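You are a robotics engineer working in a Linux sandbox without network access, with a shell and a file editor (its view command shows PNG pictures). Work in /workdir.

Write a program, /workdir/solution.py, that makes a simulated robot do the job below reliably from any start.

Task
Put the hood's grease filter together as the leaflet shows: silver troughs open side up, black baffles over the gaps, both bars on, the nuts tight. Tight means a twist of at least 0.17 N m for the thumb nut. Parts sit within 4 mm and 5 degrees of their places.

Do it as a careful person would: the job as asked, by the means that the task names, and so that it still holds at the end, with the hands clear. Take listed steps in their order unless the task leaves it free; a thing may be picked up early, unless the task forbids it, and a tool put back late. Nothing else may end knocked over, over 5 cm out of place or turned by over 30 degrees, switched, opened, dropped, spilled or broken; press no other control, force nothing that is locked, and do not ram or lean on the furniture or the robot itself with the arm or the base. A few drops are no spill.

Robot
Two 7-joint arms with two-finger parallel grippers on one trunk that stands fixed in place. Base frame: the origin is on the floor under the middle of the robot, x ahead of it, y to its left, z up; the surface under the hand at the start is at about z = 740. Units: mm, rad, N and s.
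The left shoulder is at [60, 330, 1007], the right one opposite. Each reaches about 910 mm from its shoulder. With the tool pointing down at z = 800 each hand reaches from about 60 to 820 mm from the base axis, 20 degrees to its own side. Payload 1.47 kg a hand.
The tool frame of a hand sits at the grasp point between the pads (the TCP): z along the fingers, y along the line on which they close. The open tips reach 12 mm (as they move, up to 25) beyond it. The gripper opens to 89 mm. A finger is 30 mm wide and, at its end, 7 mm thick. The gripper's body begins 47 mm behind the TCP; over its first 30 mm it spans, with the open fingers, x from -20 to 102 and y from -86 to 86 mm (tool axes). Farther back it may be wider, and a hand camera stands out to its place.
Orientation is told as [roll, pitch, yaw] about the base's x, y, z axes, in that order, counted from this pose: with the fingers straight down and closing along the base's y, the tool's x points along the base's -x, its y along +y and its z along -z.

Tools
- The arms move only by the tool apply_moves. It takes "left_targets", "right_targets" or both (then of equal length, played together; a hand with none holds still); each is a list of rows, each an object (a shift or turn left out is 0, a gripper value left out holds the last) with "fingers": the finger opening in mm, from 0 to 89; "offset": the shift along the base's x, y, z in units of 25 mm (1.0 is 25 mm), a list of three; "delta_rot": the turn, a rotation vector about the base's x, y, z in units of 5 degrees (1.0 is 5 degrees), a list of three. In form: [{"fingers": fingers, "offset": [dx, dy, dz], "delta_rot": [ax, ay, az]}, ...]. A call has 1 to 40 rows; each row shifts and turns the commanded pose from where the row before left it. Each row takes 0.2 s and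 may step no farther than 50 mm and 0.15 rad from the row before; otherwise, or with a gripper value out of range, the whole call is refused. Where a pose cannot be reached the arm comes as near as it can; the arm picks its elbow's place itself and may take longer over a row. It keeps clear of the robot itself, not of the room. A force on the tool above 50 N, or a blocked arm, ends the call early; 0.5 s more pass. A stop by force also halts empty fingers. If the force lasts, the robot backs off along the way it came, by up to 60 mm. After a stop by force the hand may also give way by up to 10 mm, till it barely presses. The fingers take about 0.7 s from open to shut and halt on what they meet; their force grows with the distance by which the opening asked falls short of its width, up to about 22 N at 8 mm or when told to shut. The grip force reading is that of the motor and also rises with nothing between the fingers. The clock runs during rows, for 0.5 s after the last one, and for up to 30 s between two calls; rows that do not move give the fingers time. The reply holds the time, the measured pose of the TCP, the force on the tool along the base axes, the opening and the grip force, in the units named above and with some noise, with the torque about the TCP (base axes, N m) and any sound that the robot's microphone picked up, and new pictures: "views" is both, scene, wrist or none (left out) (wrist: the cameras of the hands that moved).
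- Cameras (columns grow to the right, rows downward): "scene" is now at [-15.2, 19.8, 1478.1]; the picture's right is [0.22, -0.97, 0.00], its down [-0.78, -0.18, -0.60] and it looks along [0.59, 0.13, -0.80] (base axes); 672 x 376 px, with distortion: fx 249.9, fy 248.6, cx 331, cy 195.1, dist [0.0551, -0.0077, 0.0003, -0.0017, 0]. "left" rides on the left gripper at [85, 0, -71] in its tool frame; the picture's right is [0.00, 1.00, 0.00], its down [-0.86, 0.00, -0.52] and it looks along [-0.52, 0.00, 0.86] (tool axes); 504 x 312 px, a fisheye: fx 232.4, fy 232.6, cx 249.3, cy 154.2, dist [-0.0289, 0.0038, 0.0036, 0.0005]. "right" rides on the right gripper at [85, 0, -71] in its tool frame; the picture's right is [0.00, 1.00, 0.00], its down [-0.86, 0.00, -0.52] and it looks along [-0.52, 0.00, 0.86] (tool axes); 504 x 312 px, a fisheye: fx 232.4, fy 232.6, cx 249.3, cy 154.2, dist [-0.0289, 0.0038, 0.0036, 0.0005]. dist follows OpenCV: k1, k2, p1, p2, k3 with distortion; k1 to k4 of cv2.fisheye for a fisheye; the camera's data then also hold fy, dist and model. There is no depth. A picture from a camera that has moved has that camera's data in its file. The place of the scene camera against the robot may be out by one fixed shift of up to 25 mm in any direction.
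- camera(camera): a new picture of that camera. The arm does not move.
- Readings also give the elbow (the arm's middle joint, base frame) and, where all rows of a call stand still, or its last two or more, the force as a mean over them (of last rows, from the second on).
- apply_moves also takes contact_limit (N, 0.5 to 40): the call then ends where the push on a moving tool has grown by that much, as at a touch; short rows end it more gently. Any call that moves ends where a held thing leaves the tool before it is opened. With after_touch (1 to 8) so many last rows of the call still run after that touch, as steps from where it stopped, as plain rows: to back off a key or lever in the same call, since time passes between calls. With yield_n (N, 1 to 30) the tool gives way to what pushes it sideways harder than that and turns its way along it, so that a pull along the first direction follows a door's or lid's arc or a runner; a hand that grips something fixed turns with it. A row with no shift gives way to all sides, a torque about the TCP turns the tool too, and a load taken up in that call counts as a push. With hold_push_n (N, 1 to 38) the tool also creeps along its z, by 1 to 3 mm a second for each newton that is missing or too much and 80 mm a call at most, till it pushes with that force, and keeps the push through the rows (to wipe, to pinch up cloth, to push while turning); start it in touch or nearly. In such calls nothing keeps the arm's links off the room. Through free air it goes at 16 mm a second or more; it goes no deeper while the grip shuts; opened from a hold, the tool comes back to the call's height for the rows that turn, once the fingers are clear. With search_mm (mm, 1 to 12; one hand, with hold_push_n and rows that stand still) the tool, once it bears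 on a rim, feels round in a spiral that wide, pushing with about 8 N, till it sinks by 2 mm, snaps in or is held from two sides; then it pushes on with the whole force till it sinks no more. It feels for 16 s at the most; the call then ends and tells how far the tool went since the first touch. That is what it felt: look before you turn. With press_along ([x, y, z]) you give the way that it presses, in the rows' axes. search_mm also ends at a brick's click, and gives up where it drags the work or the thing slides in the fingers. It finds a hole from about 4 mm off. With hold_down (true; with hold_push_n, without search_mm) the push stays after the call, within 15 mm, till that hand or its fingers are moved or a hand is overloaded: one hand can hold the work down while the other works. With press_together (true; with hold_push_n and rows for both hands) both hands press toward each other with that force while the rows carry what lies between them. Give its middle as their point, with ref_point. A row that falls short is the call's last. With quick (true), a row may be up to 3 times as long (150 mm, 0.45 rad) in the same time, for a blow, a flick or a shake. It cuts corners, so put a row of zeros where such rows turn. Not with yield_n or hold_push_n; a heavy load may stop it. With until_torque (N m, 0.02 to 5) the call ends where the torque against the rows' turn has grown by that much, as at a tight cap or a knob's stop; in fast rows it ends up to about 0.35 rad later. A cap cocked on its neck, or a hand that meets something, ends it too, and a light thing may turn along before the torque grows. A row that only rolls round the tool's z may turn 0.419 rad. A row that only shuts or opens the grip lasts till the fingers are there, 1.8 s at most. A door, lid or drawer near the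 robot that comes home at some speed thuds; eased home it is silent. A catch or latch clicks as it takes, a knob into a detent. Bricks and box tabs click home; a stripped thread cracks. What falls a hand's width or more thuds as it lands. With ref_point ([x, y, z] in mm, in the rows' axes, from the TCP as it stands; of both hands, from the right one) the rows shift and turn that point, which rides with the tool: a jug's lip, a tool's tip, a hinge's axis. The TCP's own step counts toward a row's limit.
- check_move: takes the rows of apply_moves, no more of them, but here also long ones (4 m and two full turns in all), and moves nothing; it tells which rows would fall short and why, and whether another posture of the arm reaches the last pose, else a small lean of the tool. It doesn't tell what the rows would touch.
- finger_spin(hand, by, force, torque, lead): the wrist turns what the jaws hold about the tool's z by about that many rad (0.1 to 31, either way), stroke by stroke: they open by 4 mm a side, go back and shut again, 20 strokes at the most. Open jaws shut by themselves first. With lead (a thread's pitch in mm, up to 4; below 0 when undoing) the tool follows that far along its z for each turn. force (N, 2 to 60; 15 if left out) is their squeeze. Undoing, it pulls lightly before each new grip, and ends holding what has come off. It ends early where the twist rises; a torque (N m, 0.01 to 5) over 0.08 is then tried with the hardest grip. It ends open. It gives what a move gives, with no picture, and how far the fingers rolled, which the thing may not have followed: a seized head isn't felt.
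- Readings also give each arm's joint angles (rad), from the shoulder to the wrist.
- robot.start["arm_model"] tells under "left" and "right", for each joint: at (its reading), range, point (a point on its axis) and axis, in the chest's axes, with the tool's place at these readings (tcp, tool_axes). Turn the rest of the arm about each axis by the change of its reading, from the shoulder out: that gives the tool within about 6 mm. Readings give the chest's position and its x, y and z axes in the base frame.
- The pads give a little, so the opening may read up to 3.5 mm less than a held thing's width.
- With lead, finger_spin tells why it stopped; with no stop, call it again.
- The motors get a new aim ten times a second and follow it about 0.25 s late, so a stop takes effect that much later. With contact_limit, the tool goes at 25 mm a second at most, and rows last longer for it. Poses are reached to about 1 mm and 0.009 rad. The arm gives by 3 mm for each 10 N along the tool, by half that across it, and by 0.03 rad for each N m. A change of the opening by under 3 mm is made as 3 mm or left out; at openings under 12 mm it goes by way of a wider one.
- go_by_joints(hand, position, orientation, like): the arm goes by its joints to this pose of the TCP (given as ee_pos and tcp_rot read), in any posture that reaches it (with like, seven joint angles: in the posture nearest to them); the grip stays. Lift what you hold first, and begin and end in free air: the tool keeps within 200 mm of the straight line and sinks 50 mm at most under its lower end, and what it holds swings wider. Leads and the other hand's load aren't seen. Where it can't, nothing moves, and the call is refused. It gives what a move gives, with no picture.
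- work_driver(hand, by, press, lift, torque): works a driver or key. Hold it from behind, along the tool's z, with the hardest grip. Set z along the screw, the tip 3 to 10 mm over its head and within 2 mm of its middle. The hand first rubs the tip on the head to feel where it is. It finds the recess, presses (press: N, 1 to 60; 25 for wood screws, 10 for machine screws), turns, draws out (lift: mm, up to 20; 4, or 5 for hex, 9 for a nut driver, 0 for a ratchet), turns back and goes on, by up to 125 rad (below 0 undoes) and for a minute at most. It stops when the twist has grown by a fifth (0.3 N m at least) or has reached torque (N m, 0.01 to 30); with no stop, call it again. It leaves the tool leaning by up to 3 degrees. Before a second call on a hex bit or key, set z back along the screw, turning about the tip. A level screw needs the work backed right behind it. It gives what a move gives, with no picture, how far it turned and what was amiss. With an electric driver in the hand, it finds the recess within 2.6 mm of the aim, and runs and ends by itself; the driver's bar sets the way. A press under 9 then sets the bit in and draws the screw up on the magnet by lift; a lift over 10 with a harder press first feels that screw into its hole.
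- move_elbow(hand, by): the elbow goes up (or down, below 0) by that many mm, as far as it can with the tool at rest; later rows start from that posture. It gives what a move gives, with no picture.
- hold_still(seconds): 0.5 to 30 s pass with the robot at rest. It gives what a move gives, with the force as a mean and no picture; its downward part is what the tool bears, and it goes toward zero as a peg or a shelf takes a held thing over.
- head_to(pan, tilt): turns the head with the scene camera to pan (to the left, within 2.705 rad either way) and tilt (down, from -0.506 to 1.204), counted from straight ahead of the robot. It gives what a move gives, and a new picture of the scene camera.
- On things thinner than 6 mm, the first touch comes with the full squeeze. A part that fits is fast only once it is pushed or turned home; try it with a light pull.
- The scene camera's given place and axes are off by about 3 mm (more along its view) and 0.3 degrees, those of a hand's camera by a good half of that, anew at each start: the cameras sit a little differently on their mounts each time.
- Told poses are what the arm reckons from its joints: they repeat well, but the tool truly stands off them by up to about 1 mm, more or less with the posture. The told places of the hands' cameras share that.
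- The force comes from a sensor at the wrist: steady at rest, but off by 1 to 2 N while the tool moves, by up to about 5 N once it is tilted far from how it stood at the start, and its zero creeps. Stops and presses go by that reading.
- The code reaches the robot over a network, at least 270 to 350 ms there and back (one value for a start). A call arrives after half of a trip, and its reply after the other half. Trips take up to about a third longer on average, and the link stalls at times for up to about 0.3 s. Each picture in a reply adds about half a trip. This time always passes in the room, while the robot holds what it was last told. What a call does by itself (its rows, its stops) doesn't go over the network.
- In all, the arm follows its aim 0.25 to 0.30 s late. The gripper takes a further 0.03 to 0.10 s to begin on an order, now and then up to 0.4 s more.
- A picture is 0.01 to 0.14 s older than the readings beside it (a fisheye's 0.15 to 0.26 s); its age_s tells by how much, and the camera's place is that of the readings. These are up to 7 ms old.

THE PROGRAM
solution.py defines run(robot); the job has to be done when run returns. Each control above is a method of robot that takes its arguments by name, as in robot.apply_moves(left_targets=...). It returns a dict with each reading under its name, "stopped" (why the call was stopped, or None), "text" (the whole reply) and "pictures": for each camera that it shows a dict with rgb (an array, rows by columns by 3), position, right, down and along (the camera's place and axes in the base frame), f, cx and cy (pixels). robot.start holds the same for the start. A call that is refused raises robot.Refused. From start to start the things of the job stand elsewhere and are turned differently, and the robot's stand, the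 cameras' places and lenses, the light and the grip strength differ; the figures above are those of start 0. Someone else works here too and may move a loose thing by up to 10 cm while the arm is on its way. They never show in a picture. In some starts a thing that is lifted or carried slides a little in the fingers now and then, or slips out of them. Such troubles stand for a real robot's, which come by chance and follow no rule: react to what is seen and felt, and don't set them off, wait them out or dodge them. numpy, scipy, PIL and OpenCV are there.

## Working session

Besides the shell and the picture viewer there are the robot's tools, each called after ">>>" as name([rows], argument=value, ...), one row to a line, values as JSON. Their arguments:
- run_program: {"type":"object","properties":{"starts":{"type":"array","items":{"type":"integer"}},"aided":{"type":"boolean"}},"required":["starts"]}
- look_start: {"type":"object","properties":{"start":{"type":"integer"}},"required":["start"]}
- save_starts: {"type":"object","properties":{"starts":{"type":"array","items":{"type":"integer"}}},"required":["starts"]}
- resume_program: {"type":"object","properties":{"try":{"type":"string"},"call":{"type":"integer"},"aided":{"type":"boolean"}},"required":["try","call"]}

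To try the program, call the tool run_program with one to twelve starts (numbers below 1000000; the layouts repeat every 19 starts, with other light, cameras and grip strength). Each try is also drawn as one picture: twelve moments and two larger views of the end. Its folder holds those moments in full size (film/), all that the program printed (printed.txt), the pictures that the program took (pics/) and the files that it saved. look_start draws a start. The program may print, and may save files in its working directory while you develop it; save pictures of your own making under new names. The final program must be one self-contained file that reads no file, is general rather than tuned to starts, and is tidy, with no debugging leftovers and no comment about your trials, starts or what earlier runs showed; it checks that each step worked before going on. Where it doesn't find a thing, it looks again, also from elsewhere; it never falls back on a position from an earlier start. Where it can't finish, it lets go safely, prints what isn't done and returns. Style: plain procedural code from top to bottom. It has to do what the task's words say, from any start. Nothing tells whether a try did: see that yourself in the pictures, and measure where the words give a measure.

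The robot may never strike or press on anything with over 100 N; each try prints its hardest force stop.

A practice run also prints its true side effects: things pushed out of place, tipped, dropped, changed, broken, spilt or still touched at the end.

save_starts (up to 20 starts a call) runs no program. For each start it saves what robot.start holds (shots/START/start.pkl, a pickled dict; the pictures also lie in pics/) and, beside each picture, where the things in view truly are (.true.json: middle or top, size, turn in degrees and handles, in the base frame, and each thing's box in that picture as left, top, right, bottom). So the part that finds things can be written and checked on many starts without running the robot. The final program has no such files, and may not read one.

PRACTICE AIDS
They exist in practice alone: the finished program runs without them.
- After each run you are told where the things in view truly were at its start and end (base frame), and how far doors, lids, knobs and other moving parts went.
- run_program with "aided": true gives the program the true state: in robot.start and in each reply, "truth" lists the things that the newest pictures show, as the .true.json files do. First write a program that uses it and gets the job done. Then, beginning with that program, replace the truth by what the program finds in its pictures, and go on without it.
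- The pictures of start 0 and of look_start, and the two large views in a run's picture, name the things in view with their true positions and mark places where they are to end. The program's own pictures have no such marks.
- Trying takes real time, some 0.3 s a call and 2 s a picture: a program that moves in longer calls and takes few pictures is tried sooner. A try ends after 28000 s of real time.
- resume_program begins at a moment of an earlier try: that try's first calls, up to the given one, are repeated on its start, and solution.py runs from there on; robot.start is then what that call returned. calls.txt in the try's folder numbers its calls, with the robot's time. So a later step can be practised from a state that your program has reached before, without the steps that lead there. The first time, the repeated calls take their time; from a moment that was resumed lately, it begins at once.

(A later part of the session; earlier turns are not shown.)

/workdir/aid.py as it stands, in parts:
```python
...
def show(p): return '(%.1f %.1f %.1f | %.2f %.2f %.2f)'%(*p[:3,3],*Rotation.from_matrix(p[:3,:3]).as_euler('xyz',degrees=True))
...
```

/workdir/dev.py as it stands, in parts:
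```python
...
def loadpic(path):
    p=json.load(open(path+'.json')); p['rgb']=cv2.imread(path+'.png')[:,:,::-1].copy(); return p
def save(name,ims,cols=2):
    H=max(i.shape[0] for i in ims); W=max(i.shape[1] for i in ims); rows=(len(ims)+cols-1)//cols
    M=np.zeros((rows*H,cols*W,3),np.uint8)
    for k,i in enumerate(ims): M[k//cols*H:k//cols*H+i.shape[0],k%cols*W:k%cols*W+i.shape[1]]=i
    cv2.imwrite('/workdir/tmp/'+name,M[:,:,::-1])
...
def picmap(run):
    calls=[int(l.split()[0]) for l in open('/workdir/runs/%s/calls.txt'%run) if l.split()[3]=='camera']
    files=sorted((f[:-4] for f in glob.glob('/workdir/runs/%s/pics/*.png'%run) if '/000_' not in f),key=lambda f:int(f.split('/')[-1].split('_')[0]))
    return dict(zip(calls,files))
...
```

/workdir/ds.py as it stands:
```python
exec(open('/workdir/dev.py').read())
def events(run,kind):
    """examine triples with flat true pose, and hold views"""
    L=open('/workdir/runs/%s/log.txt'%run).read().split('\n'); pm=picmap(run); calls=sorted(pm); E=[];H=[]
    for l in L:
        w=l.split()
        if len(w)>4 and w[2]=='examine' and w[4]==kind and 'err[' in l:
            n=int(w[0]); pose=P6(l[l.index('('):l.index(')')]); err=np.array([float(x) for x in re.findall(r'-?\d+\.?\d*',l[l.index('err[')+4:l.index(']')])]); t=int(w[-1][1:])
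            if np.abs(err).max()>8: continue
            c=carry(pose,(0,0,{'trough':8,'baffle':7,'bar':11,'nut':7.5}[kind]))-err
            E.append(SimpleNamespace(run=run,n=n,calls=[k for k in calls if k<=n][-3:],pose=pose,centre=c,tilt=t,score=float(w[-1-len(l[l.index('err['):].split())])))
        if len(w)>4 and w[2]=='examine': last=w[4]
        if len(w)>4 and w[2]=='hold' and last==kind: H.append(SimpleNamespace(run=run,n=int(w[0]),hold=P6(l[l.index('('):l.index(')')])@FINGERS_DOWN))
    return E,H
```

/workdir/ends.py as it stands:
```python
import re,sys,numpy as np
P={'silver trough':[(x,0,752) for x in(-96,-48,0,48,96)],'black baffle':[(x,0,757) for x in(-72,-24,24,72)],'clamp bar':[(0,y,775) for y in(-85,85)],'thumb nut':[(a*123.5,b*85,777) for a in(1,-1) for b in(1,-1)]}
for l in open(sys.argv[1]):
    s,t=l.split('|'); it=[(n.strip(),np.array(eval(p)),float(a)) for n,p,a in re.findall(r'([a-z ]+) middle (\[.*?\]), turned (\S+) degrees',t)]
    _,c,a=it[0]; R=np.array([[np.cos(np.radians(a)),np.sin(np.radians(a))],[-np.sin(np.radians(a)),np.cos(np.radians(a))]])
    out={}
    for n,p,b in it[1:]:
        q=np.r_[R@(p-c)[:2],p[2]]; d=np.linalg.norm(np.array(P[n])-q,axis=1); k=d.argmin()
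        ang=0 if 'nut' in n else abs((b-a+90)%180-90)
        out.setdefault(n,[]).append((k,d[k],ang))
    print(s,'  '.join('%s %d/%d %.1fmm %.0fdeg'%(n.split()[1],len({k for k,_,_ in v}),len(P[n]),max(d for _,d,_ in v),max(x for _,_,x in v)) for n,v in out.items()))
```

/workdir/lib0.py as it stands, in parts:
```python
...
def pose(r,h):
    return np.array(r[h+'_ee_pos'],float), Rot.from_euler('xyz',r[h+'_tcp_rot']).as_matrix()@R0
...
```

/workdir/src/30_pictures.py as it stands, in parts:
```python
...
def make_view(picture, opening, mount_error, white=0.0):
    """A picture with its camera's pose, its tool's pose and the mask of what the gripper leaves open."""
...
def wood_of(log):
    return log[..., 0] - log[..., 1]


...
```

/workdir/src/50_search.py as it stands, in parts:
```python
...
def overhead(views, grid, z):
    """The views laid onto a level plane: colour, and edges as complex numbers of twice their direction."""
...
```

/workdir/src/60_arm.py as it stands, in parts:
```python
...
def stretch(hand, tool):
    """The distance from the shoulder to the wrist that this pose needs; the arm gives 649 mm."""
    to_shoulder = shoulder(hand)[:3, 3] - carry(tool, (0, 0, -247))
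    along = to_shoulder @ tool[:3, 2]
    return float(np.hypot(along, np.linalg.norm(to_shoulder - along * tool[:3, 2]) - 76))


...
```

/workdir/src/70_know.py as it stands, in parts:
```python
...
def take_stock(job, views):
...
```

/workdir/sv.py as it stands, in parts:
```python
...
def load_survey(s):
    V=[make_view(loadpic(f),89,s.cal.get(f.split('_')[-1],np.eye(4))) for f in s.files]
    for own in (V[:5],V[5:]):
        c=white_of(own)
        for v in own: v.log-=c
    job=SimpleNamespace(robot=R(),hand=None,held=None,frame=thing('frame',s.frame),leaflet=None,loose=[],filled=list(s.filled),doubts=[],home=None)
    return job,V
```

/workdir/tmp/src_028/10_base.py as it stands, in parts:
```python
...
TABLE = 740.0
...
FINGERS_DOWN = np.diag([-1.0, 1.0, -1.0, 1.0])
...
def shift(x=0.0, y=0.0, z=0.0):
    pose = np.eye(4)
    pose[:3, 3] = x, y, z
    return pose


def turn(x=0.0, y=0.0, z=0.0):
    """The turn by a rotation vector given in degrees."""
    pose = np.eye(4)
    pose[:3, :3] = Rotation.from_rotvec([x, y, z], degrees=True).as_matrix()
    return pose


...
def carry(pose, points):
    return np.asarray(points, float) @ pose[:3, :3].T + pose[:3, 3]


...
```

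```bash
cd /workdir && cat > tmp/ends030.raw <<'E'
108|F 610 25 759 179;T 706 22 752 -2;T 657 24 752 -1;T 610 25 752 -1;T 561 27 752 -1;T 514 27 752 -1;B 682 24 757 -1;B 635 25 757 -1;B 587 26 757 -1;B 538 27 757 -1;C 612 110 775 -2;C 608 -59 775 -1;N 731 -63 777 0;N 735 107 777 0;N 485 -57 777 0;N 489 113 777 0
109|F 653 44 759 -87;T 647 140 752 93;T 650 92 752 93;T 652 44 752 93;T 655 -4 752 93;T 657 -52 752 93;B 657 -28 757 -87;B 654 19 757 -87;B 651 67 757 -87;B 649 115 757 -87;C 738 48 775 -87;C 568 40 775 93;N 562 162 777 0;N 731 172 777 0;N 575 -83 777 0;N 745 -74 777 0
114|F 595 87 759 94;T 589 183 752 94;T 601 -8 752 94;T 592 136 752 94;T 595 88 752 94;T 597 39 752 94;B 600 14 757 -86;B 597 63 757 -87;B 593 110 757 -86;B 590 158 757 94;C 679 94 775 -86;C 510 82 775 94;N 518 -41 777 0;N 502 205 777 0;N 687 -30 777 0;N 672 215 777 0
115|F 564 13 759 10;T 659 30 752 -170;T 612 22 752 10;T 565 13 752 10;T 517 6 752 10;T 469 -3 752 -170;B 636 26 757 -170;B 588 18 757 10;B 542 9 757 -170;B 494 1 757 10;C 550 98 775 10;C 579 -71 775 10;N 428 76 777 0;N 458 -92 777 0;N 670 119 777 0;N 700 -49 777 0
116|F 650 11 759 164;T 743 -15 752 -16;T 696 -3 752 -16;T 650 10 752 -16;T 604 24 752 -16;T 559 37 752 -16;B 719 -9 757 -16;B 674 4 757 -16;B 627 17 757 164;B 581 30 757 -16;C 674 92 775 164;C 628 -71 775 -16;N 792 59 777 0;N 509 -37 777 0;N 745 -105 777 0;N 556 127 777 0
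117|F 675 88 759 -84;T 664 184 752 96;T 669 136 752 96;T 674 88 752 96;T 679 40 752 96;T 684 -8 752 96;B 682 16 757 -84;B 677 63 757 -85;B 667 161 757 96;B 672 112 757 -84;C 760 98 775 96;C 591 80 775 -84;N 578 202 777 0;N 747 219 777 0;N 772 -25 777 0;N 603 -43 777 0
118|F 624 39 759 -170;T 718 56 752 11;T 671 47 752 10;T 624 38 752 10;T 530 21 752 10;T 576 29 752 10;B 695 52 757 11;B 648 43 757 10;B 600 34 757 11;B 553 25 757 -169;C 609 122 775 10;C 640 -45 775 11;N 760 -23 777 0;N 518 -67 777 0;N 488 100 777 0;N 729 145 777 0
1003|F 576 27 759 177;T 673 21 752 -3;T 625 25 752 -3;T 577 26 752 -3;T 528 29 752 -3;T 481 31 752 -3;B 650 23 757 -3;B 601 26 757 -3;B 553 29 757 -3;B 504 31 757 177;C 581 111 775 177;C 571 -58 775 177;N 458 118 777 0;N 449 -52 777 0;N 695 -64 777 0;N 703 105 777 0
2011|F 570 50 759 -96;T 581 146 752 -96;T 576 98 752 84;T 570 51 752 84;T 565 2 752 84;T 560 -45 752 84;B 563 -22 757 -96;B 568 26 757 -96;B 573 73 757 -96;B 578 123 757 -96;C 486 60 775 -96;C 655 42 775 84;N 668 164 777 0;N 473 -63 777 0;N 499 182 777 0;N 642 -81 777 0
3023|F 648 0 759 162;T 739 -29 752 -18;T 693 -15 752 -17;T 647 0 752 -18;T 601 14 752 -18;T 557 29 752 -18;B 715 -21 757 -18;B 669 -7 757 -17;B 625 7 757 162;B 578 21 757 -18;C 673 81 775 162;C 623 -82 775 -18;N 791 44 777 0;N 505 -44 777 0;N 740 -118 777 0;N 556 118 777 0
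4049|F 651 11 759 164;T 743 -16 752 -16;T 697 -2 752 -16;T 651 11 752 -16;T 604 24 752 -16;T 560 37 752 -16;B 720 -9 757 -17;B 674 5 757 -16;B 628 17 757 164;B 581 31 757 -16;C 676 92 775 164;C 628 -70 775 -16;N 793 58 777 0;N 509 -36 777 0;N 746 -105 777 0;N 557 127 777 0
5077|F 624 38 759 -170;T 718 55 752 11;T 671 47 752 11;T 623 38 752 10;T 530 20 752 10;T 576 28 752 10;B 694 51 757 10;B 647 43 757 10;B 600 34 757 10;B 552 25 757 -169;C 608 121 775 10;C 639 -45 775 10;N 760 -24 777 0;N 518 -68 777 0;N 487 99 777 0;N 729 144 777 0
E
python3 - <<'E'
N={'F':'filter frame','T':'silver trough','B':'black baffle','C':'clamp bar','N':'thumb nut'}
with open('/workdir/tmp/ends030.txt','w') as f:
    for l in open('/workdir/tmp/ends030.raw'):
        s,t=l.strip().split('|')
        f.write(s+'|'+'; '.join('%s middle [%s, %s, %s], turned %s degrees'%(N[w[0]],*w[1:]) for w in map(str.split,t.split(';')))+'\n')
E
python3 ends.py tmp/ends030.txt; for d in runs/029_* runs/030_*; do echo $d slips $(grep -c "left the tool" $d/printed.txt) setbacks $(grep -c Setback $d/printed.txt) spins $(grep -c finger_spin $d/calls.txt); done
```

```text
108 trough 5/5 1.5mm 1deg  baffle 4/4 1.2mm 0deg  bar 2/2 1.1mm 1deg  nut 4/4 1.3mm 0deg
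109 trough 5/5 1.0mm 0deg  baffle 4/4 1.2mm 0deg  bar 2/2 0.5mm 0deg  nut 4/4 1.1mm 0deg
114 trough 5/5 1.4mm 0deg  baffle 4/4 1.2mm 1deg  bar 2/2 1.3mm 0deg  nut 4/4 1.4mm 0deg
115 trough 5/5 1.4mm 0deg  baffle 4/4 1.6mm 0deg  bar 2/2 1.5mm 0deg  nut 4/4 1.2mm 0deg
116 trough 5/5 1.4mm 0deg  baffle 4/4 1.0mm 0deg  bar 2/2 1.5mm 0deg  nut 4/4 1.3mm 0deg
117 trough 5/5 1.2mm 0deg  baffle 4/4 1.5mm 1deg  bar 2/2 1.2mm 0deg  nut 4/4 1.0mm 0deg
118 trough 5/5 1.8mm 1deg  baffle 4/4 1.5mm 1deg  bar 2/2 1.3mm 1deg  nut 4/4 2.0mm 0deg
1003 trough 5/5 1.5mm 0deg  baffle 4/4 2.1mm 0deg  bar 2/2 1.0mm 0deg  nut 4/4 1.0mm 0deg
2011 trough 5/5 1.1mm 0deg  baffle 4/4 1.5mm 0deg  bar 2/2 1.2mm 0deg  nut 4/4 1.0mm 0deg
3023 trough 5/5 1.6mm 1deg  baffle 4/4 2.0mm 1deg  bar 2/2 1.7mm 0deg  nut 4/4 1.5mm 0deg
4049 trough 5/5 1.4mm 0deg  baffle 4/4 0.8mm 1deg  bar 2/2 1.7mm 0deg  nut 4/4 1.3mm 0deg
5077 trough 5/5 1.8mm 1deg  baffle 4/4 1.2mm 1deg  bar 2/2 1.4mm 0deg  nut 4/4 2.0mm 0deg
runs/029_start100 slips 0 setbacks 1 spins 12
runs/029_start101 slips 3 setbacks 4 spins 12
runs/029_start102 slips 0 setbacks 0 spins 12
runs/029_start103 slips 0 setbacks 2 spins 15
runs/029_start104 slips 0 setbacks 1 spins 12
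runs/029_start105 slips 0 setbacks 0 spins 16
runs/029_start106 slips 0 setbacks 0 spins 12
runs/029_start107 slips 0 setbacks 1 spins 13
runs/029_start110 slips 3 setbacks 3 spins 12
runs/029_start111 slips 0 setbacks 1 spins 11
runs/029_start112 slips 0 setbacks 1 spins 12
runs/029_start113 slips 3 setbacks 4 spins 12
runs/030_start1003 slips 0 setbacks 0 spins 13
runs/030_start108 slips 3 setbacks 3 spins 14
runs/030_start109 slips 1 setbacks 1 spins 12
runs/030_start114 slips 1 setbacks 4 spins 12
runs/030_start115 slips 0 setbacks 0 spins 13
runs/030_start116 slips 1 setbacks 4 spins 13
runs/030_start117 slips 0 setbacks 0 spins 12
runs/030_start118 slips 0 setbacks 1 spins 15
runs/030_start2011 slips 0 setbacks 1 spins 12
runs/030_start3023 slips 0 setbacks 1 spins 12
runs/030_start4049 slips 0 setbacks 1 spins 12
runs/030_start5077 slips 2 setbacks 3 spins 12
```

View /workdir/runs/030_start114/film.png

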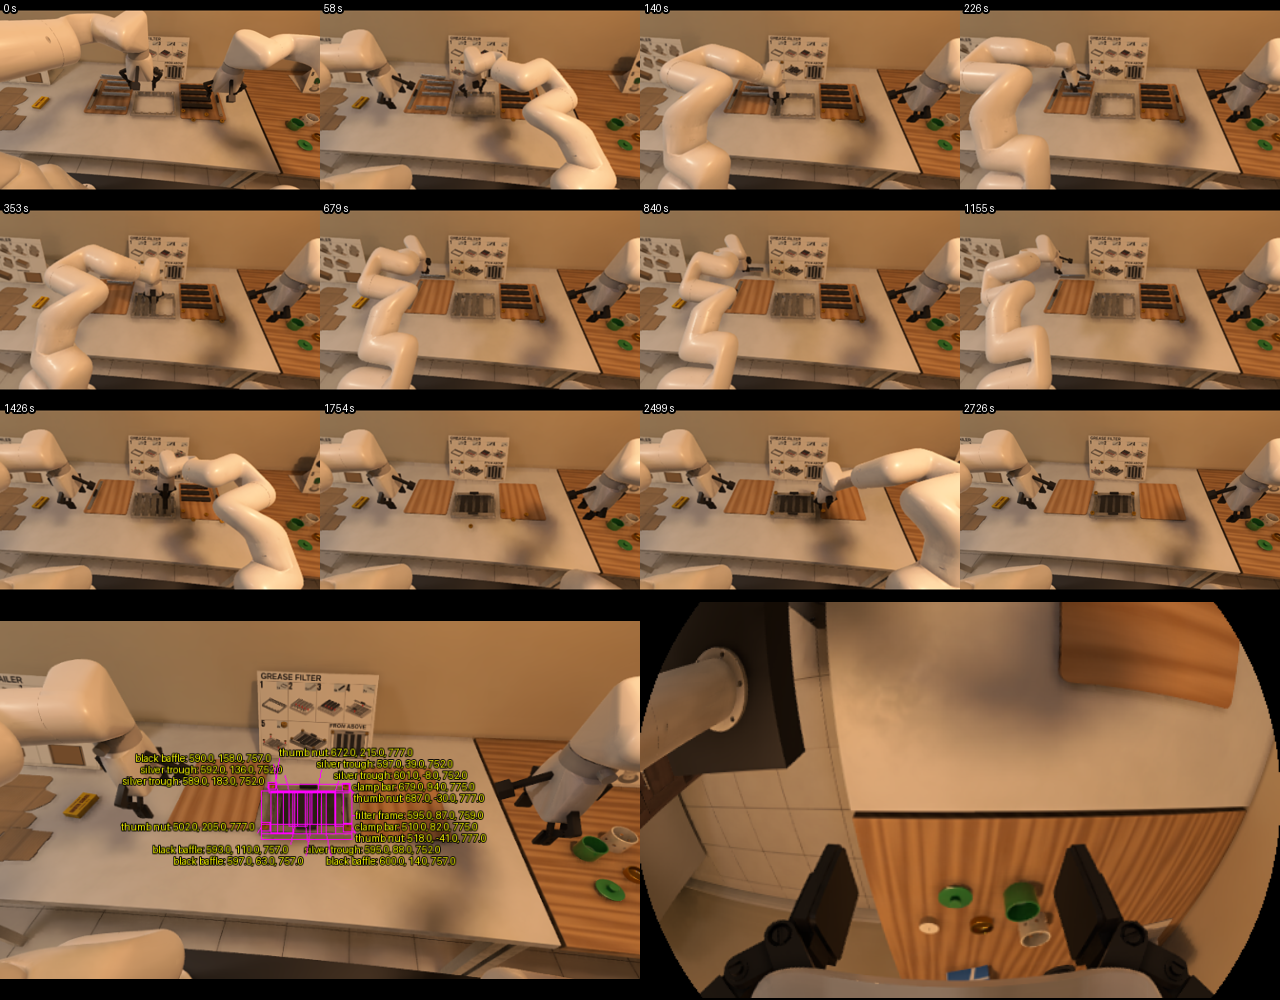

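```bash
cd /workdir && cat sv.py; cat build.sh; cat aid.py | head -40; cat exp12.py | head -60; awk '{print $1,$2,$4}' runs/030_start114/calls.txt | sed -n '225,420p' | awk '{printf "%s:%s:%s ", $1,int($2),substr($3,1,5)} END{print ""}'
```

```text
# replay of surveys from logged runs
exec(open('/workdir/ds.py').read()); OFFLINE=1; exec(open('/workdir/dbg.py').read())
def surveys(run):
    L=open('/workdir/runs/%s/log.txt'%run).read().split('\n'); pm=picmap(run); calls=sorted(pm); out=[]; filled=[]; frame=None; cal={}
    for l in L:
        w=l.split()
        if len(w)<4: continue
        if w[2]=='cal': cal[w[3]]=P6(l[l.index('('):l.index(')')])
        if w[2]=='seat' and (w[3],int(w[4])) not in filled: filled.append((w[3],int(w[4])))
        if w[2]=='stock':
            out.append(SimpleNamespace(run=run,n=int(w[0]),files=[pm[k] for k in calls if k<=int(w[0])][-10:],filled=list(filled),frame=P6(l[l.index('('):l.index(')')]),cal=dict(cal)))
    return out
class R:
    def check_move(s,**k): return {'every row is in reach':1}
def load_survey(s):
    V=[make_view(loadpic(f),89,s.cal.get(f.split('_')[-1],np.eye(4))) for f in s.files]
    for own in (V[:5],V[5:]):
        c=white_of(own)
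        for v in own: v.log-=c
    job=SimpleNamespace(robot=R(),hand=None,held=None,frame=thing('frame',s.frame),leaflet=None,loose=[],filled=list(s.filled),doubts=[],home=None)
    return job,V
#!/bin/bash
cd /workdir; cat src/*.py "$@" > solution.py; python3 -m py_compile solution.py
import pickle
KIND={'filter frame':'frame','silver trough':'trough','black baffle':'baffle','clamp bar':'bar','thumb nut':'nut'}
def truth_parts(T):
    out=[]
    for t in T:
        if t['name'] not in KIND: continue
        k=KIND[t['name']]; c=t['centre']
        out.append(SimpleNamespace(kind=k,tilt=t['tilt'],pose=shift(c[0],c[1],c[2]-t['size'][2]/2)@turn(z=t['yaw']+(90 if k in('trough','baffle') else 0))))
    return out
def newjob(robot):
    return SimpleNamespace(robot=robot,reading=robot.start,mount_error={'left':np.eye(4),'right':np.eye(4)})
def show(p): return '(%.1f %.1f %.1f | %.2f %.2f %.2f)'%(*p[:3,3],*Rotation.from_matrix(p[:3,:3]).as_euler('xyz',degrees=True))
def info(job,h):
    r=job.reading; return '%s F%s T%s w%.1f %s'%(r[h+'_ee_pos'],r[h+'_wrist_force'],r[h+'_ft_torque'],r[h+'_gripper_width'],' | '.join(l for l in r['text'].split('\n') if not l.startswith(('left','right','time','chest','head'))))


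def run(robot):
    job = SimpleNamespace(robot=robot, reading=robot.start, hand=None, held=None, frame=None, leaflet=None, loose=[], filled=[],
                          doubts=[], calibrated=set(), checked=set(), home=None,
                          mount_error={hand: np.eye(4) for hand in SIDE}, white={hand: 0.0 for hand in SIDE})
    dbg_start(job)
    if robot.start['time']>1: job.hand='right'
    park(job, "right"); park(job, "left")
    survey(job, 0); job.calibrated.add('left'); calibrate_cameras(job)
    hand='right'
    nuts=sorted((p for p in job.loose if p.kind=='nut'),key=lambda p:-p.pose[1,3])
    baf=sorted((p for p in job.loose if p.kind=='baffle'),key=lambda p:p.pose[0,3])
    for part in nuts[:3]+baf[:1]:
        try:
            examine(job,hand,part); a=part.pose; g0=bool(plan_grip(job,hand,part))
            ok=drag_clear(job,hand,part); want=part.pose
            examine(job,hand,part)
            print(part.kind,g0,ok,round(tilt_of(a)),(want-a)[:2,3].round(),'->',(part.pose-a)[:2,3].round(),round(tilt_of(part.pose)),bool(plan_grip(job,hand,part)))
        except Setback as e:
            print(part.kind,e); dbg('SETBACK',e,info(job,hand)); let_go(job)
225:387:apply 226:388:check 227:391:apply 228:395:apply 229:396:apply 230:398:apply 231:400:apply 232:400:camer 233:402:apply 234:402:camer 235:404:apply 236:404:camer 237:406:check 238:407:apply 239:408:camer 240:409:apply 241:410:apply 242:413:apply 243:415:apply 244:416:apply 245:420:apply 246:420:camer 247:422:apply 248:423:apply 249:424:apply 250:427:apply 251:429:apply 252:431:apply 253:432:apply 254:432:camer 255:437:apply 256:437:camer 257:439:apply 258:439:camer 259:441:apply 260:441:camer 261:443:check 262:443:check 263:445:apply 264:445:camer 265:447:apply 266:448:apply 267:449:apply 268:452:apply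 269:454:apply 270:457:apply 271:459:apply 272:461:apply 273:462:apply 274:462:camer 275:464:apply 276:465:camer 277:466:apply 278:466:camer 279:468:apply 280:469:apply 281:470:camer 282:471:apply 283:471:camer 284:473:apply 285:473:camer 286:474:apply 287:475:camer 288:476:apply 289:476:camer 290:477:apply 291:481:go_by 292:483:apply 293:484:camer 294:486:apply 295:487:camer 296:489:apply 297:490:camer 298:492:apply 299:492:camer 300:495:apply 301:495:camer 302:510:apply 303:511:go_by 304:516:apply 305:516:camer 306:519:apply 307:519:camer 308:521:apply 309:521:camer 310:523:check 311:529:apply 312:529:camer 313:531:apply 314:532:apply 315:535:apply 316:536:apply 317:539:apply 318:540:apply 319:541:apply 320:546:apply 321:547:apply 322:549:apply 323:555:apply 324:555:camer 325:557:apply 326:557:camer 327:559:apply 328:559:camer 329:561:check 330:567:apply 331:567:camer 332:569:apply 333:570:apply 334:571:apply 335:574:apply 336:576:apply 337:578:apply 338:579:apply 339:580:apply 340:584:apply 341:586:apply 342:587:apply 343:593:apply 344:593:camer 345:595:apply 346:595:camer 347:597:apply 348:597:camer 349:599:check 350:606:apply 351:606:camer 352:608:apply 353:611:apply 354:612:apply 355:614:apply 356:615:apply 357:617:apply 358:621:apply 359:622:apply 360:624:apply 361:630:apply 362:631:camer 363:632:apply 364:633:camer 365:634:apply 366:635:camer 367:637:check 368:643:apply 369:643:camer 370:645:apply 371:648:apply 372:649:apply 373:651:apply 374:652:apply 375:653:apply 376:658:apply 377:659:apply 378:661:apply 379:667:apply 380:667:camer 381:669:apply 382:669:camer 383:671:apply 384:671:camer 385:673:check 386:679:apply 387:679:camer 388:681:apply 389:682:apply 390:683:apply 391:686:apply 392:687:apply 393:689:apply 394:690:apply 395:695:apply 396:696:apply 397:698:apply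 398:704:apply 399:705:camer 400:707:apply 401:707:camer 402:709:apply 403:709:camer 404:711:check 405:717:apply 406:718:camer 407:719:apply 408:721:apply 409:722:apply 410:724:apply 411:726:apply 412:728:apply 413:729:apply 414:733:apply 415:735:apply 416:737:apply 417:743:apply 418:743:camer 419:745:apply 420:745:camer 
```

```bash
cd /workdir && cp solution.py tmp/solution_final_3fbcd.py && cat ds.py | head -40; ls runs/030_start114/pics | grep png | sed -n '60,100p' | tr '\n' ' '
```

```text
exec(open('/workdir/dev.py').read())
def events(run,kind):
    """examine triples with flat true pose, and hold views"""
    L=open('/workdir/runs/%s/log.txt'%run).read().split('\n'); pm=picmap(run); calls=sorted(pm); E=[];H=[]
    for l in L:
        w=l.split()
        if len(w)>4 and w[2]=='examine' and w[4]==kind and 'err[' in l:
            n=int(w[0]); pose=P6(l[l.index('('):l.index(')')]); err=np.array([float(x) for x in re.findall(r'-?\d+\.?\d*',l[l.index('err[')+4:l.index(']')])]); t=int(w[-1][1:])
            if np.abs(err).max()>8: continue
            c=carry(pose,(0,0,{'trough':8,'baffle':7,'bar':11,'nut':7.5}[kind]))-err
            E.append(SimpleNamespace(run=run,n=n,calls=[k for k in calls if k<=n][-3:],pose=pose,centre=c,tilt=t,score=float(w[-1-len(l[l.index('err['):].split())])))
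        if len(w)>4 and w[2]=='examine': last=w[4]
        if len(w)>4 and w[2]=='hold' and last==kind: H.append(SimpleNamespace(run=run,n=int(w[0]),hold=P6(l[l.index('('):l.index(')')])@FINGERS_DOWN))
    return E,H
1127_right.png 1130_right.png 1138_right.png 1140_right.png 1158_right.png 1160_right.png 1162_right.png 1164_right.png 1166_right.png 1169_right.png 1178_right.png 1180_right.png 1208_right.png 1210_right.png 1214_left.png 1216_left.png 121_left.png 123_left.png 126_left.png 128_left.png 130_left.png 135_right.png 137_right.png 139_right.png 142_right.png 144_right.png 149_left.png 151_left.png 153_left.png 157_left.png 167_left.png 169_left.png 171_left.png 173_left.png 175_left.png 180_right.png 182_right.png 184_right.png 186_right.png 189_right.png 194_left.png 
```

```bash
cd /workdir && cat dev.py; cat dbg.py | head -60; ls runs/030_start114/pics | grep png | sort -n | tr '\n' ' ' | cut -c1-2500; grep -n camera runs/030_start114/calls.txt | awk -F: '{print $1}' | tr '\n' ' ' | cut -c1-900
```

```text
import glob,json,pickle,os,sys
for _f in sorted(glob.glob('/workdir/src/*.py')): exec(compile(open(_f).read(),_f,'exec'))
def loadpic(path):
    p=json.load(open(path+'.json')); p['rgb']=cv2.imread(path+'.png')[:,:,::-1].copy(); return p
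def save(name,ims,cols=2):
    H=max(i.shape[0] for i in ims); W=max(i.shape[1] for i in ims); rows=(len(ims)+cols-1)//cols
    M=np.zeros((rows*H,cols*W,3),np.uint8)
    for k,i in enumerate(ims): M[k//cols*H:k//cols*H+i.shape[0],k%cols*W:k%cols*W+i.shape[1]]=i
    cv2.imwrite('/workdir/tmp/'+name,M[:,:,::-1])
def draw(view,parts,s=2,mask=False,label=''):
    im=cv2.resize(view.rgb,None,fx=s,fy=s,interpolation=cv2.INTER_CUBIC)
    if mask:
        for c in cv2.findContours(cv2.resize(view.open,None,fx=s,fy=s),cv2.RETR_LIST,cv2.CHAIN_APPROX_NONE)[0]: cv2.drawContours(im,[c],0,(0,255,255),1)
    col={'frame':(0,255,0),'trough':(0,200,255),'baffle':(255,0,255),'bar':(255,255,0),'nut':(255,0,0)}
    for k,pose in parts:
        e=edges_from(k,(inverse(pose)@view.camera)[:3,3]); uv=project(view,carry(pose,e[:,:3]))
        for u in uv[in_sight(view,uv)]:
            x,y=int((u[0]+.5)*s),int((u[1]+.5)*s); im[y:y+1+(s>=2),x:x+1+(s>=2)]=col.get(k,(255,255,255))
    cv2.putText(im,label,(3,14),0,0.45,(0,255,0),1)
    return im
DATA={int(p.split('start')[1].split('/')[0]):p for p in sorted(glob.glob('/workdir/runs/*/data.pkl'))}
def data(n): return pickle.load(open(DATA[n],'rb'))
def views_of(L): return [make_view(p,w,np.eye(4)) for h,p,w,t in L]
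exec(open('/workdir/aid.py').read())
def put(im,txt):
    im=im.copy(); cv2.putText(im,str(txt),(3,14),0,0.45,(0,255,0),1); return im
def match(parts,pose,kinds,tol=6):
    for p in parts:
        if p.kind in kinds and apart(p.pose,pose)<tol and (p.kind=='nut' or abs((yaw_of(p.pose)-yaw_of(pose)+90)%180-90)<3): return p
def balanced(D):
    V=views_of(D['survey']); W=[]
    for h in (0,1):
        px=np.vstack([v.log[v.open>0][::20] for v in V[5*h:5*h+5]]); px=px[px[:,0]>np.median(px[:,0])]; u=px[:,0]-px[:,1]
        g=px[u<np.percentile(u,50)]; w=np.median(g-g[:,1:2],0); W.append(w)
        for v in V[5*h:5*h+5]: v.log=v.log-w
    return V,W
def patch(v,c,r=30,s=3,parts=()):
    u=project(v,np.array(c,float)); im=draw(v,parts,s) if parts else cv2.resize(v.rgb,None,fx=s,fy=s,interpolation=cv2.INTER_CUBIC)
    return cv2.getRectSubPix(im,(2*r*s,2*r*s),(float(u[0]*s),float(u[1]*s)))
import re
def P6(s):
    v=[float(x) for x in re.findall(r'-?\d+\.?\d*',s)]; p=shift(*v[:3]); p[:3,:3]=Rotation.from_euler('xyz',v[3:6],degrees=True).as_matrix(); return p
def mounts(run):
    return {l.split()[3]:P6(l[l.index('('):l.index(')')]) for l in open('/workdir/runs/%s/log.txt'%run) if ' cal ' in l}
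def rv(run,n,w):
    f=glob.glob('/workdir/runs/%s/pics/%03d_*.png'%(run,n))[0][:-4]; return make_view(loadpic(f),w,mounts(run)[f.split('_')[-1]])
def picmap(run):
    calls=[int(l.split()[0]) for l in open('/workdir/runs/%s/calls.txt'%run) if l.split()[3]=='camera']
    files=sorted((f[:-4] for f in glob.glob('/workdir/runs/%s/pics/*.png'%run) if '/000_' not in f),key=lambda f:int(f.split('/')[-1].split('_')[0]))
    return dict(zip(calls,files))
def rv(run,n,w):
    f=picmap(run)[n]; return make_view(loadpic(f),w,mounts(run).get(f.split('_')[-1],np.eye(4)))
LOG=open('log.txt','w',buffering=1) if not globals().get('OFFLINE') else None
JOB=[]
def dbg(*a):
    s=' '.join(str(x) for x in a)
    if LOG: LOG.write('%4d %5.0f %s\n'%(JOB[0].robot.n,JOB[0].reading['time'],s))
    else: print(s)
def err(job,kind,pose):
    T=[t for t in getattr(job,'seen_truth',[]) if KIND.get(t['name'])==kind]
    if not T: return ''
    c=carry(pose,(0,0,{'frame':19,'trough':8,'baffle':7,'bar':11,'nut':7.5}[kind]))
    t=min(T,key=lambda t:np.linalg.norm(c-t['centre']))
    return 'err%s t%d'%((c-t['centre']).round(1),t['tilt'])
def dbg_stock(job,frames):
    dbg('stock frame',show(job.frame.pose),'%.2f'%job.frame.score,['%.2f'%f.score for f in frames[:3]],'leaflet',job.leaflet.pose[:2,3].round(),'%.2f'%job.leaflet.score,len(job.boards))
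    for k in PLACES: dbg('   ',k,' '.join('(%d,%d,%d|%.2f)'%(*p.pose[:3,3],p.score) for p in job.loose if p.kind==k))
class Counted:
    def __init__(s,r): s.r=r; s.n=0; s.start=r.start; s.Refused=r.Refused
    def __getattr__(s,k):
        def f(**kw):
            s.n+=1; return getattr(s.r,k)(**kw)
        return f
def dbg_start(job):
    JOB.append(job); job.robot=Counted(job.robot)
def dbg_setback(job,attempt):
    import sys
    dbg('SETBACK',sys.exc_info()[1],'|',info(job,job.hand or 'left'))
    dbg('   truth',[(KIND[t['name']],t['centre'],t['yaw'],t['tilt']) for t in getattr(job,'seen_truth',[]) if t['name'] in KIND and job.hand and np.hypot(*(np.array(t['centre'])-job.reading[job.hand+'_ee_pos'])[:2])<90])
    if attempt>=MAXSET: raise SystemExit
MAXSET=8
000_left.png 000_right.png 000_scene.png 005_left.png 007_left.png 010_left.png 013_left.png 015_left.png 020_right.png 023_right.png 025_right.png 028_right.png 030_right.png 033_right.png 035_right.png 038_right.png 044_left.png 046_left.png 049_left.png 052_left.png 054_left.png 058_left.png 070_left.png 072_left.png 075_left.png 077_left.png 079_left.png 083_left.png 092_left.png 100_left.png 102_left.png 105_left.png 107_left.png 110_left.png 121_left.png 123_left.png 126_left.png 128_left.png 130_left.png 135_right.png 137_right.png 139_right.png 142_right.png 144_right.png 149_left.png 151_left.png 153_left.png 157_left.png 167_left.png 169_left.png 171_left.png 173_left.png 175_left.png 180_right.png 182_right.png 184_right.png 186_right.png 189_right.png 194_left.png 196_left.png 198_left.png 201_left.png 210_left.png 219_left.png 221_left.png 223_left.png 225_left.png 228_left.png 236_left.png 246_left.png 248_left.png 251_left.png 253_left.png 256_left.png 270_left.png 272_left.png 274_left.png 277_left.png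 285_left.png 293_left.png 295_left.png 298_left.png 300_left.png 304_left.png 315_left.png 317_left.png 319_left.png 322_left.png 324_left.png 326_left.png 328_left.png 330_left.png 334_right.png 336_right.png 339_right.png 341_right.png 343_right.png 348_left.png 350_left.png 352_left.png 355_left.png 368_left.png 370_left.png 372_left.png 375_left.png 389_left.png 391_left.png 393_left.png 397_left.png 408_left.png 410_left.png 412_left.png 416_left.png 427_left.png 429_left.png 431_left.png 435_left.png 447_left.png 449_left.png 451_left.png 455_left.png 467_left.png 469_left.png 471_left.png 475_left.png 486_left.png 488_left.png 490_left.png 493_left.png 504_left.png 506_left.png 508_left.png 511_left.png 524_left.png 526_left.png 528_left.png 531_left.png 543_left.png 545_left.png 547_left.png 550_left.png 560_left.png 562_left.png 565_left.png 568_left.png 579_left.png 581_left.png 583_left.png 586_left.png 599_left.png 601_left.png 603_left.png 606_left.png 617_left.png 619_left.png 621_left.png 624_left.png 635_left.png 637_left.png 639_left.png 643_left.png 655_left.png 657_left.png 659_left.png 662_left.png 675_left.png 677_left.png 679_left.png 682_left.png 694_left.png 696_left.png 698_left.png 702_left.png 715_left.png 717_left.png 719_left.png 722_left.png 733_left.png 735_left.png 737_left.png 740_left.png 742_left.png 746_right.png 748_right.png 750_right.png 752_right.png 754_right.png 758_left.png 760_left.png 762_left.png 
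4 6 8 10 12 16 18 20 22 24 26 28 30 34 36 38 40 42 45 55 57 59 61 63 66 73 80 82 84 86 89 98 100 102 104 106 110 112 114 116 118 122 124 126 129 138 140 142 144 146 150 152 154 156 158 162 164 166 169 177 185 187 189 191 194 201 210 212 214 216 219 232 234 236 239 246 254 256 258 260 264 274 276 278 281 283 285 287 289 293 295 297 299 301 305 307 309 312 324 326 328 331 344 346 348 351 362 364 366 369 380 382 384 387 399 401 403 406 418 420 422 425 436 438 440 443 453 455 457 460 472 474 476 479 490 492 494 497 507 509 511 514 525 527 529 532 544 546 548 551 561 563 565 568 579 581 583 586 598 600 602 605 617 619 621 624 636 638 640 644 656 658 660 663 674 676 678 680 682 686 688 690 692 694 698 700 702 705 718 720 722 725 732 738 740 742 746 748 750 753 761 771 773 775 777 780 788 796 798 800 802 805 813 820 822 824 826 829 844 846 848 851 859 868 870 872 876 878 880 883 891 898 902 904
```

```bash
cd /workdir && cat > t20.py <<'E'
exec(open('/workdir/sv.py').read())
run='030_start114'; pm=picmap(run)
ims=[]
for calls in ([4,6,8,10,12,16,18,20,22,24],[281,283,285,287,289,293,295,297,299,301],[674,676,678,680,682,686,688,690,692,694]):
    s=SimpleNamespace(files=[pm[k] for k in calls],cal={},filled=[] if calls[0]<10 else [('trough',k) for k in (1,2,3,4)],frame=shift(570,87,740)@turn(z=93))
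    job,V=load_survey(s); take_stock(job,V)
    print(job.leaflet.pose[:2,3],[(b.pose[:2,3].round(),b.boxes[0,1].round()) for b in job.boards])
    g=overhead(V,job.bare.grid,TABLE)
    im=np.clip(np.exp(g.log)-20,0,255).astype(np.uint8)
    m=im.copy(); m[job.bare.mask,1]=255
    for p in job.loose+job.boards:
        pts=carry(p.pose,p.boxes.reshape(-1,3))[:,:2]; 
        for q in pts: cv2.circle(m,(int((q[1]+680)/2),int((q[0]-150)/2)),2,(255,0,0),-1)
    w=np.clip(128+wood_of(g.log)*500,0,255).astype(np.uint8)
    ims+=[m[::-1,::-1],np.dstack([w]*3)[::-1,::-1]]
save('bare114.png',ims)
E
python3 t20.py
```

```text
stock frame (613.0 90.9 740.0 | -0.00 0.00 92.79) 1.06 ['1.06', '0.69', '0.79'] leaflet [850.  98.] 0.66 3
    trough (667,362,743|0.90) (546,358,746|0.88) (786,364,746|0.79) (727,363,745|0.79) (855,438,737|0.62)
    baffle (788,-184,742|1.06) (728,-185,743|0.92) (607,-189,744|0.91) (667,-187,743|0.87)
    bar (676,-325,745|0.92) (668,500,746|0.87)
    nut (508,-160,744|0.90) (560,-94,753|0.90) (506,-318,744|0.83) (540,-236,744|0.82)
[850.   97.5] [(array([672., 390.]), array([161., 136.,   8.])), (array([ 672., -217.]), array([160., 134.,   8.])), (array([ 628., -607.]), array([ 73., 370.,   8.]))]
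stock frame (594.7 84.3 740.0 | 0.00 -0.00 93.29) 1.05 ['1.05', '0.76', '0.70'] leaflet [855. 128.] 0.97 3
    trough (845,438,737|0.71)
    baffle (788,-184,742|1.06) (727,-185,743|1.05) (607,-189,745|1.04) (667,-187,744|0.99)
    bar (676,-325,746|0.93) (667,498,746|0.79)
    nut (508,-326,744|0.90) (508,-160,744|0.85) (558,-98,744|0.84) (538,-238,744|0.74)
[855.  127.5] [(array([673., 381.]), array([160., 111.,   8.])), (array([ 672., -218.]), array([160., 134.,   8.])), (array([ 628., -606.]), array([ 74., 370.,   8.]))]
stock frame (598.9 92.1 740.0 | -0.00 0.00 93.15) 1.17 ['1.17', '0.84', '0.83'] leaflet [850.  96.] 0.79 3
    trough (861,442,737|0.67)
    baffle (607,-188,746|1.08) (666,-187,744|0.99) (787,-183,742|0.99) (727,-185,744|0.99)
    bar (676,-325,745|0.95) (666,499,746|0.85)
    nut (506,-160,744|0.90) (542,-238,753|0.87) (506,-326,744|0.86) (558,-96,744|0.82)
[850.  96.] [(array([670., 390.]), array([160., 136.,   8.])), (array([ 672., -218.]), array([160., 134.,   8.])), (array([ 628., -610.]), array([ 70., 370.,   8.]))]
```

View /workdir/tmp/bare114.png

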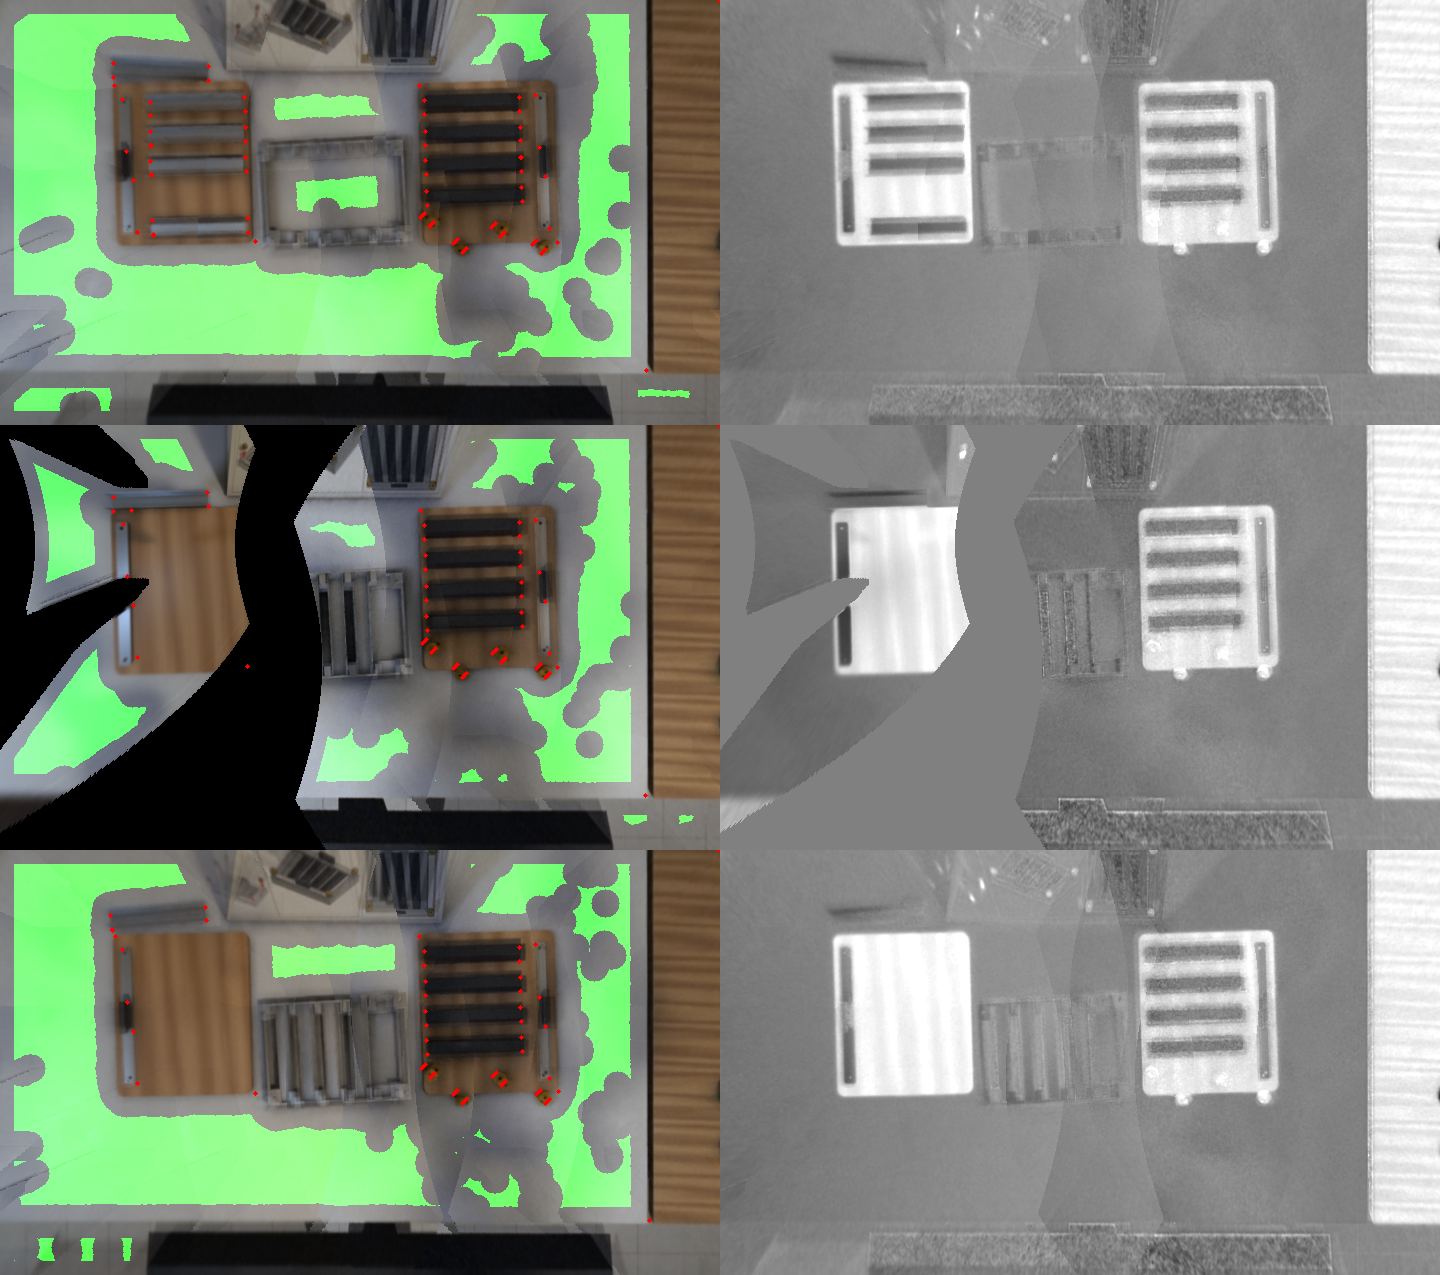

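```bash
cd /workdir && cat > t21.py <<'E'
exec(open('/workdir/sv.py').read())
run='030_start114'; pm=picmap(run)
ims=[]
for k in sorted(pm):
    if 250<k<313:
        v=make_view(loadpic(pm[k]),89,np.eye(4)); print(k,pm[k].split('/')[-1],show(v.tool@FINGERS_DOWN), 'stretch %.0f'%stretch(pm[k].split('_')[-1],v.tool))
        if k in (260,264,274,276,278,281,285,289): ims.append(put(v.rgb,k))
save('stuck114.png',ims,3)
E
python3 t21.py; sed -n 260,292p runs/030_start114/calls.txt | tr '\n' ';'
```

```text
254 293_left (622.4 62.7 840.2 | 0.43 0.01 -176.67) stretch 552
256 295_left (846.5 486.7 850.3 | -22.36 -4.04 87.74) stretch 638
258 298_left (821.4 430.4 861.2 | -14.78 -2.90 87.25) stretch 635
260 300_left (806.0 403.6 831.5 | -8.83 -1.40 86.98) stretch 639
264 304_left (838.0 439.2 840.3 | -18.35 -7.29 76.33) stretch 632
274 315_left (829.5 487.5 844.0 | -17.85 -2.91 88.17) stretch 639
276 317_left (808.5 429.7 858.9 | -10.55 -1.81 88.15) stretch 640
278 319_left (788.6 403.2 827.8 | -4.59 -0.44 88.04) stretch 640
281 322_left (778.0 407.4 833.3 | -4.12 -0.38 88.04) stretch 632
283 324_left (774.5 406.8 840.4 | -3.61 -0.31 88.04) stretch 632
285 326_left (774.0 405.8 841.9 | -3.18 -0.25 88.03) stretch 633
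287 328_left (772.3 397.0 844.7 | -2.76 -0.15 88.50) stretch 633
289 330_left (771.2 393.8 845.8 | -2.75 -0.14 88.46) stretch 632
293 334_right (520.8 -480.1 951.1 | 0.15 -0.11 -89.98) stretch 450
295 336_right (680.8 -390.0 950.5 | 0.12 -0.13 -89.97) stretch 579
297 339_right (520.3 -260.6 949.7 | -0.21 -0.20 -89.62) stretch 434
299 341_right (680.0 -130.1 950.7 | 0.08 -0.21 -90.08) stretch 606
301 343_right (519.9 -1.5 950.1 | 0.10 -0.20 -90.09) stretch 525
305 348_left (835.6 492.2 848.1 | -19.25 -1.70 93.07) stretch 641
307 350_left (814.6 430.8 859.3 | -13.65 -1.38 92.63) stretch 633
309 352_left (800.8 402.7 829.4 | -7.27 -0.40 92.57) stretch 640
312 355_left (829.8 446.9 837.6 | 20.91 2.34 -87.97) stretch 620
260 441.5 s camera;261 443.5 s check_move;262 443.8 s check_move;263 445.4 s apply_moves;264 445.7 s camera;265 447.2 s apply_moves;266 448.4 s apply_moves;267 449.5 s apply_moves;268 452.3 s apply_moves;269 454.6 s apply_moves;270 457.7 s apply_moves;271 459.7 s apply_moves;272 461.0 s apply_moves;273 462.5 s apply_moves;274 462.8 s camera;275 464.6 s apply_moves;276 465.1 s camera;277 466.5 s apply_moves;278 466.9 s camera;279 468.9 s apply_moves;280 469.9 s apply_moves;281 470.3 s camera;282 471.5 s apply_moves;283 471.9 s camera;284 473.1 s apply_moves;285 473.4 s camera;286 474.7 s apply_moves;287 475.0 s camera;288 476.3 s apply_moves;289 476.6 s camera;290 477.9 s apply_moves;291 481.6 s go_by_joints;292 483.9 s apply_moves;
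```

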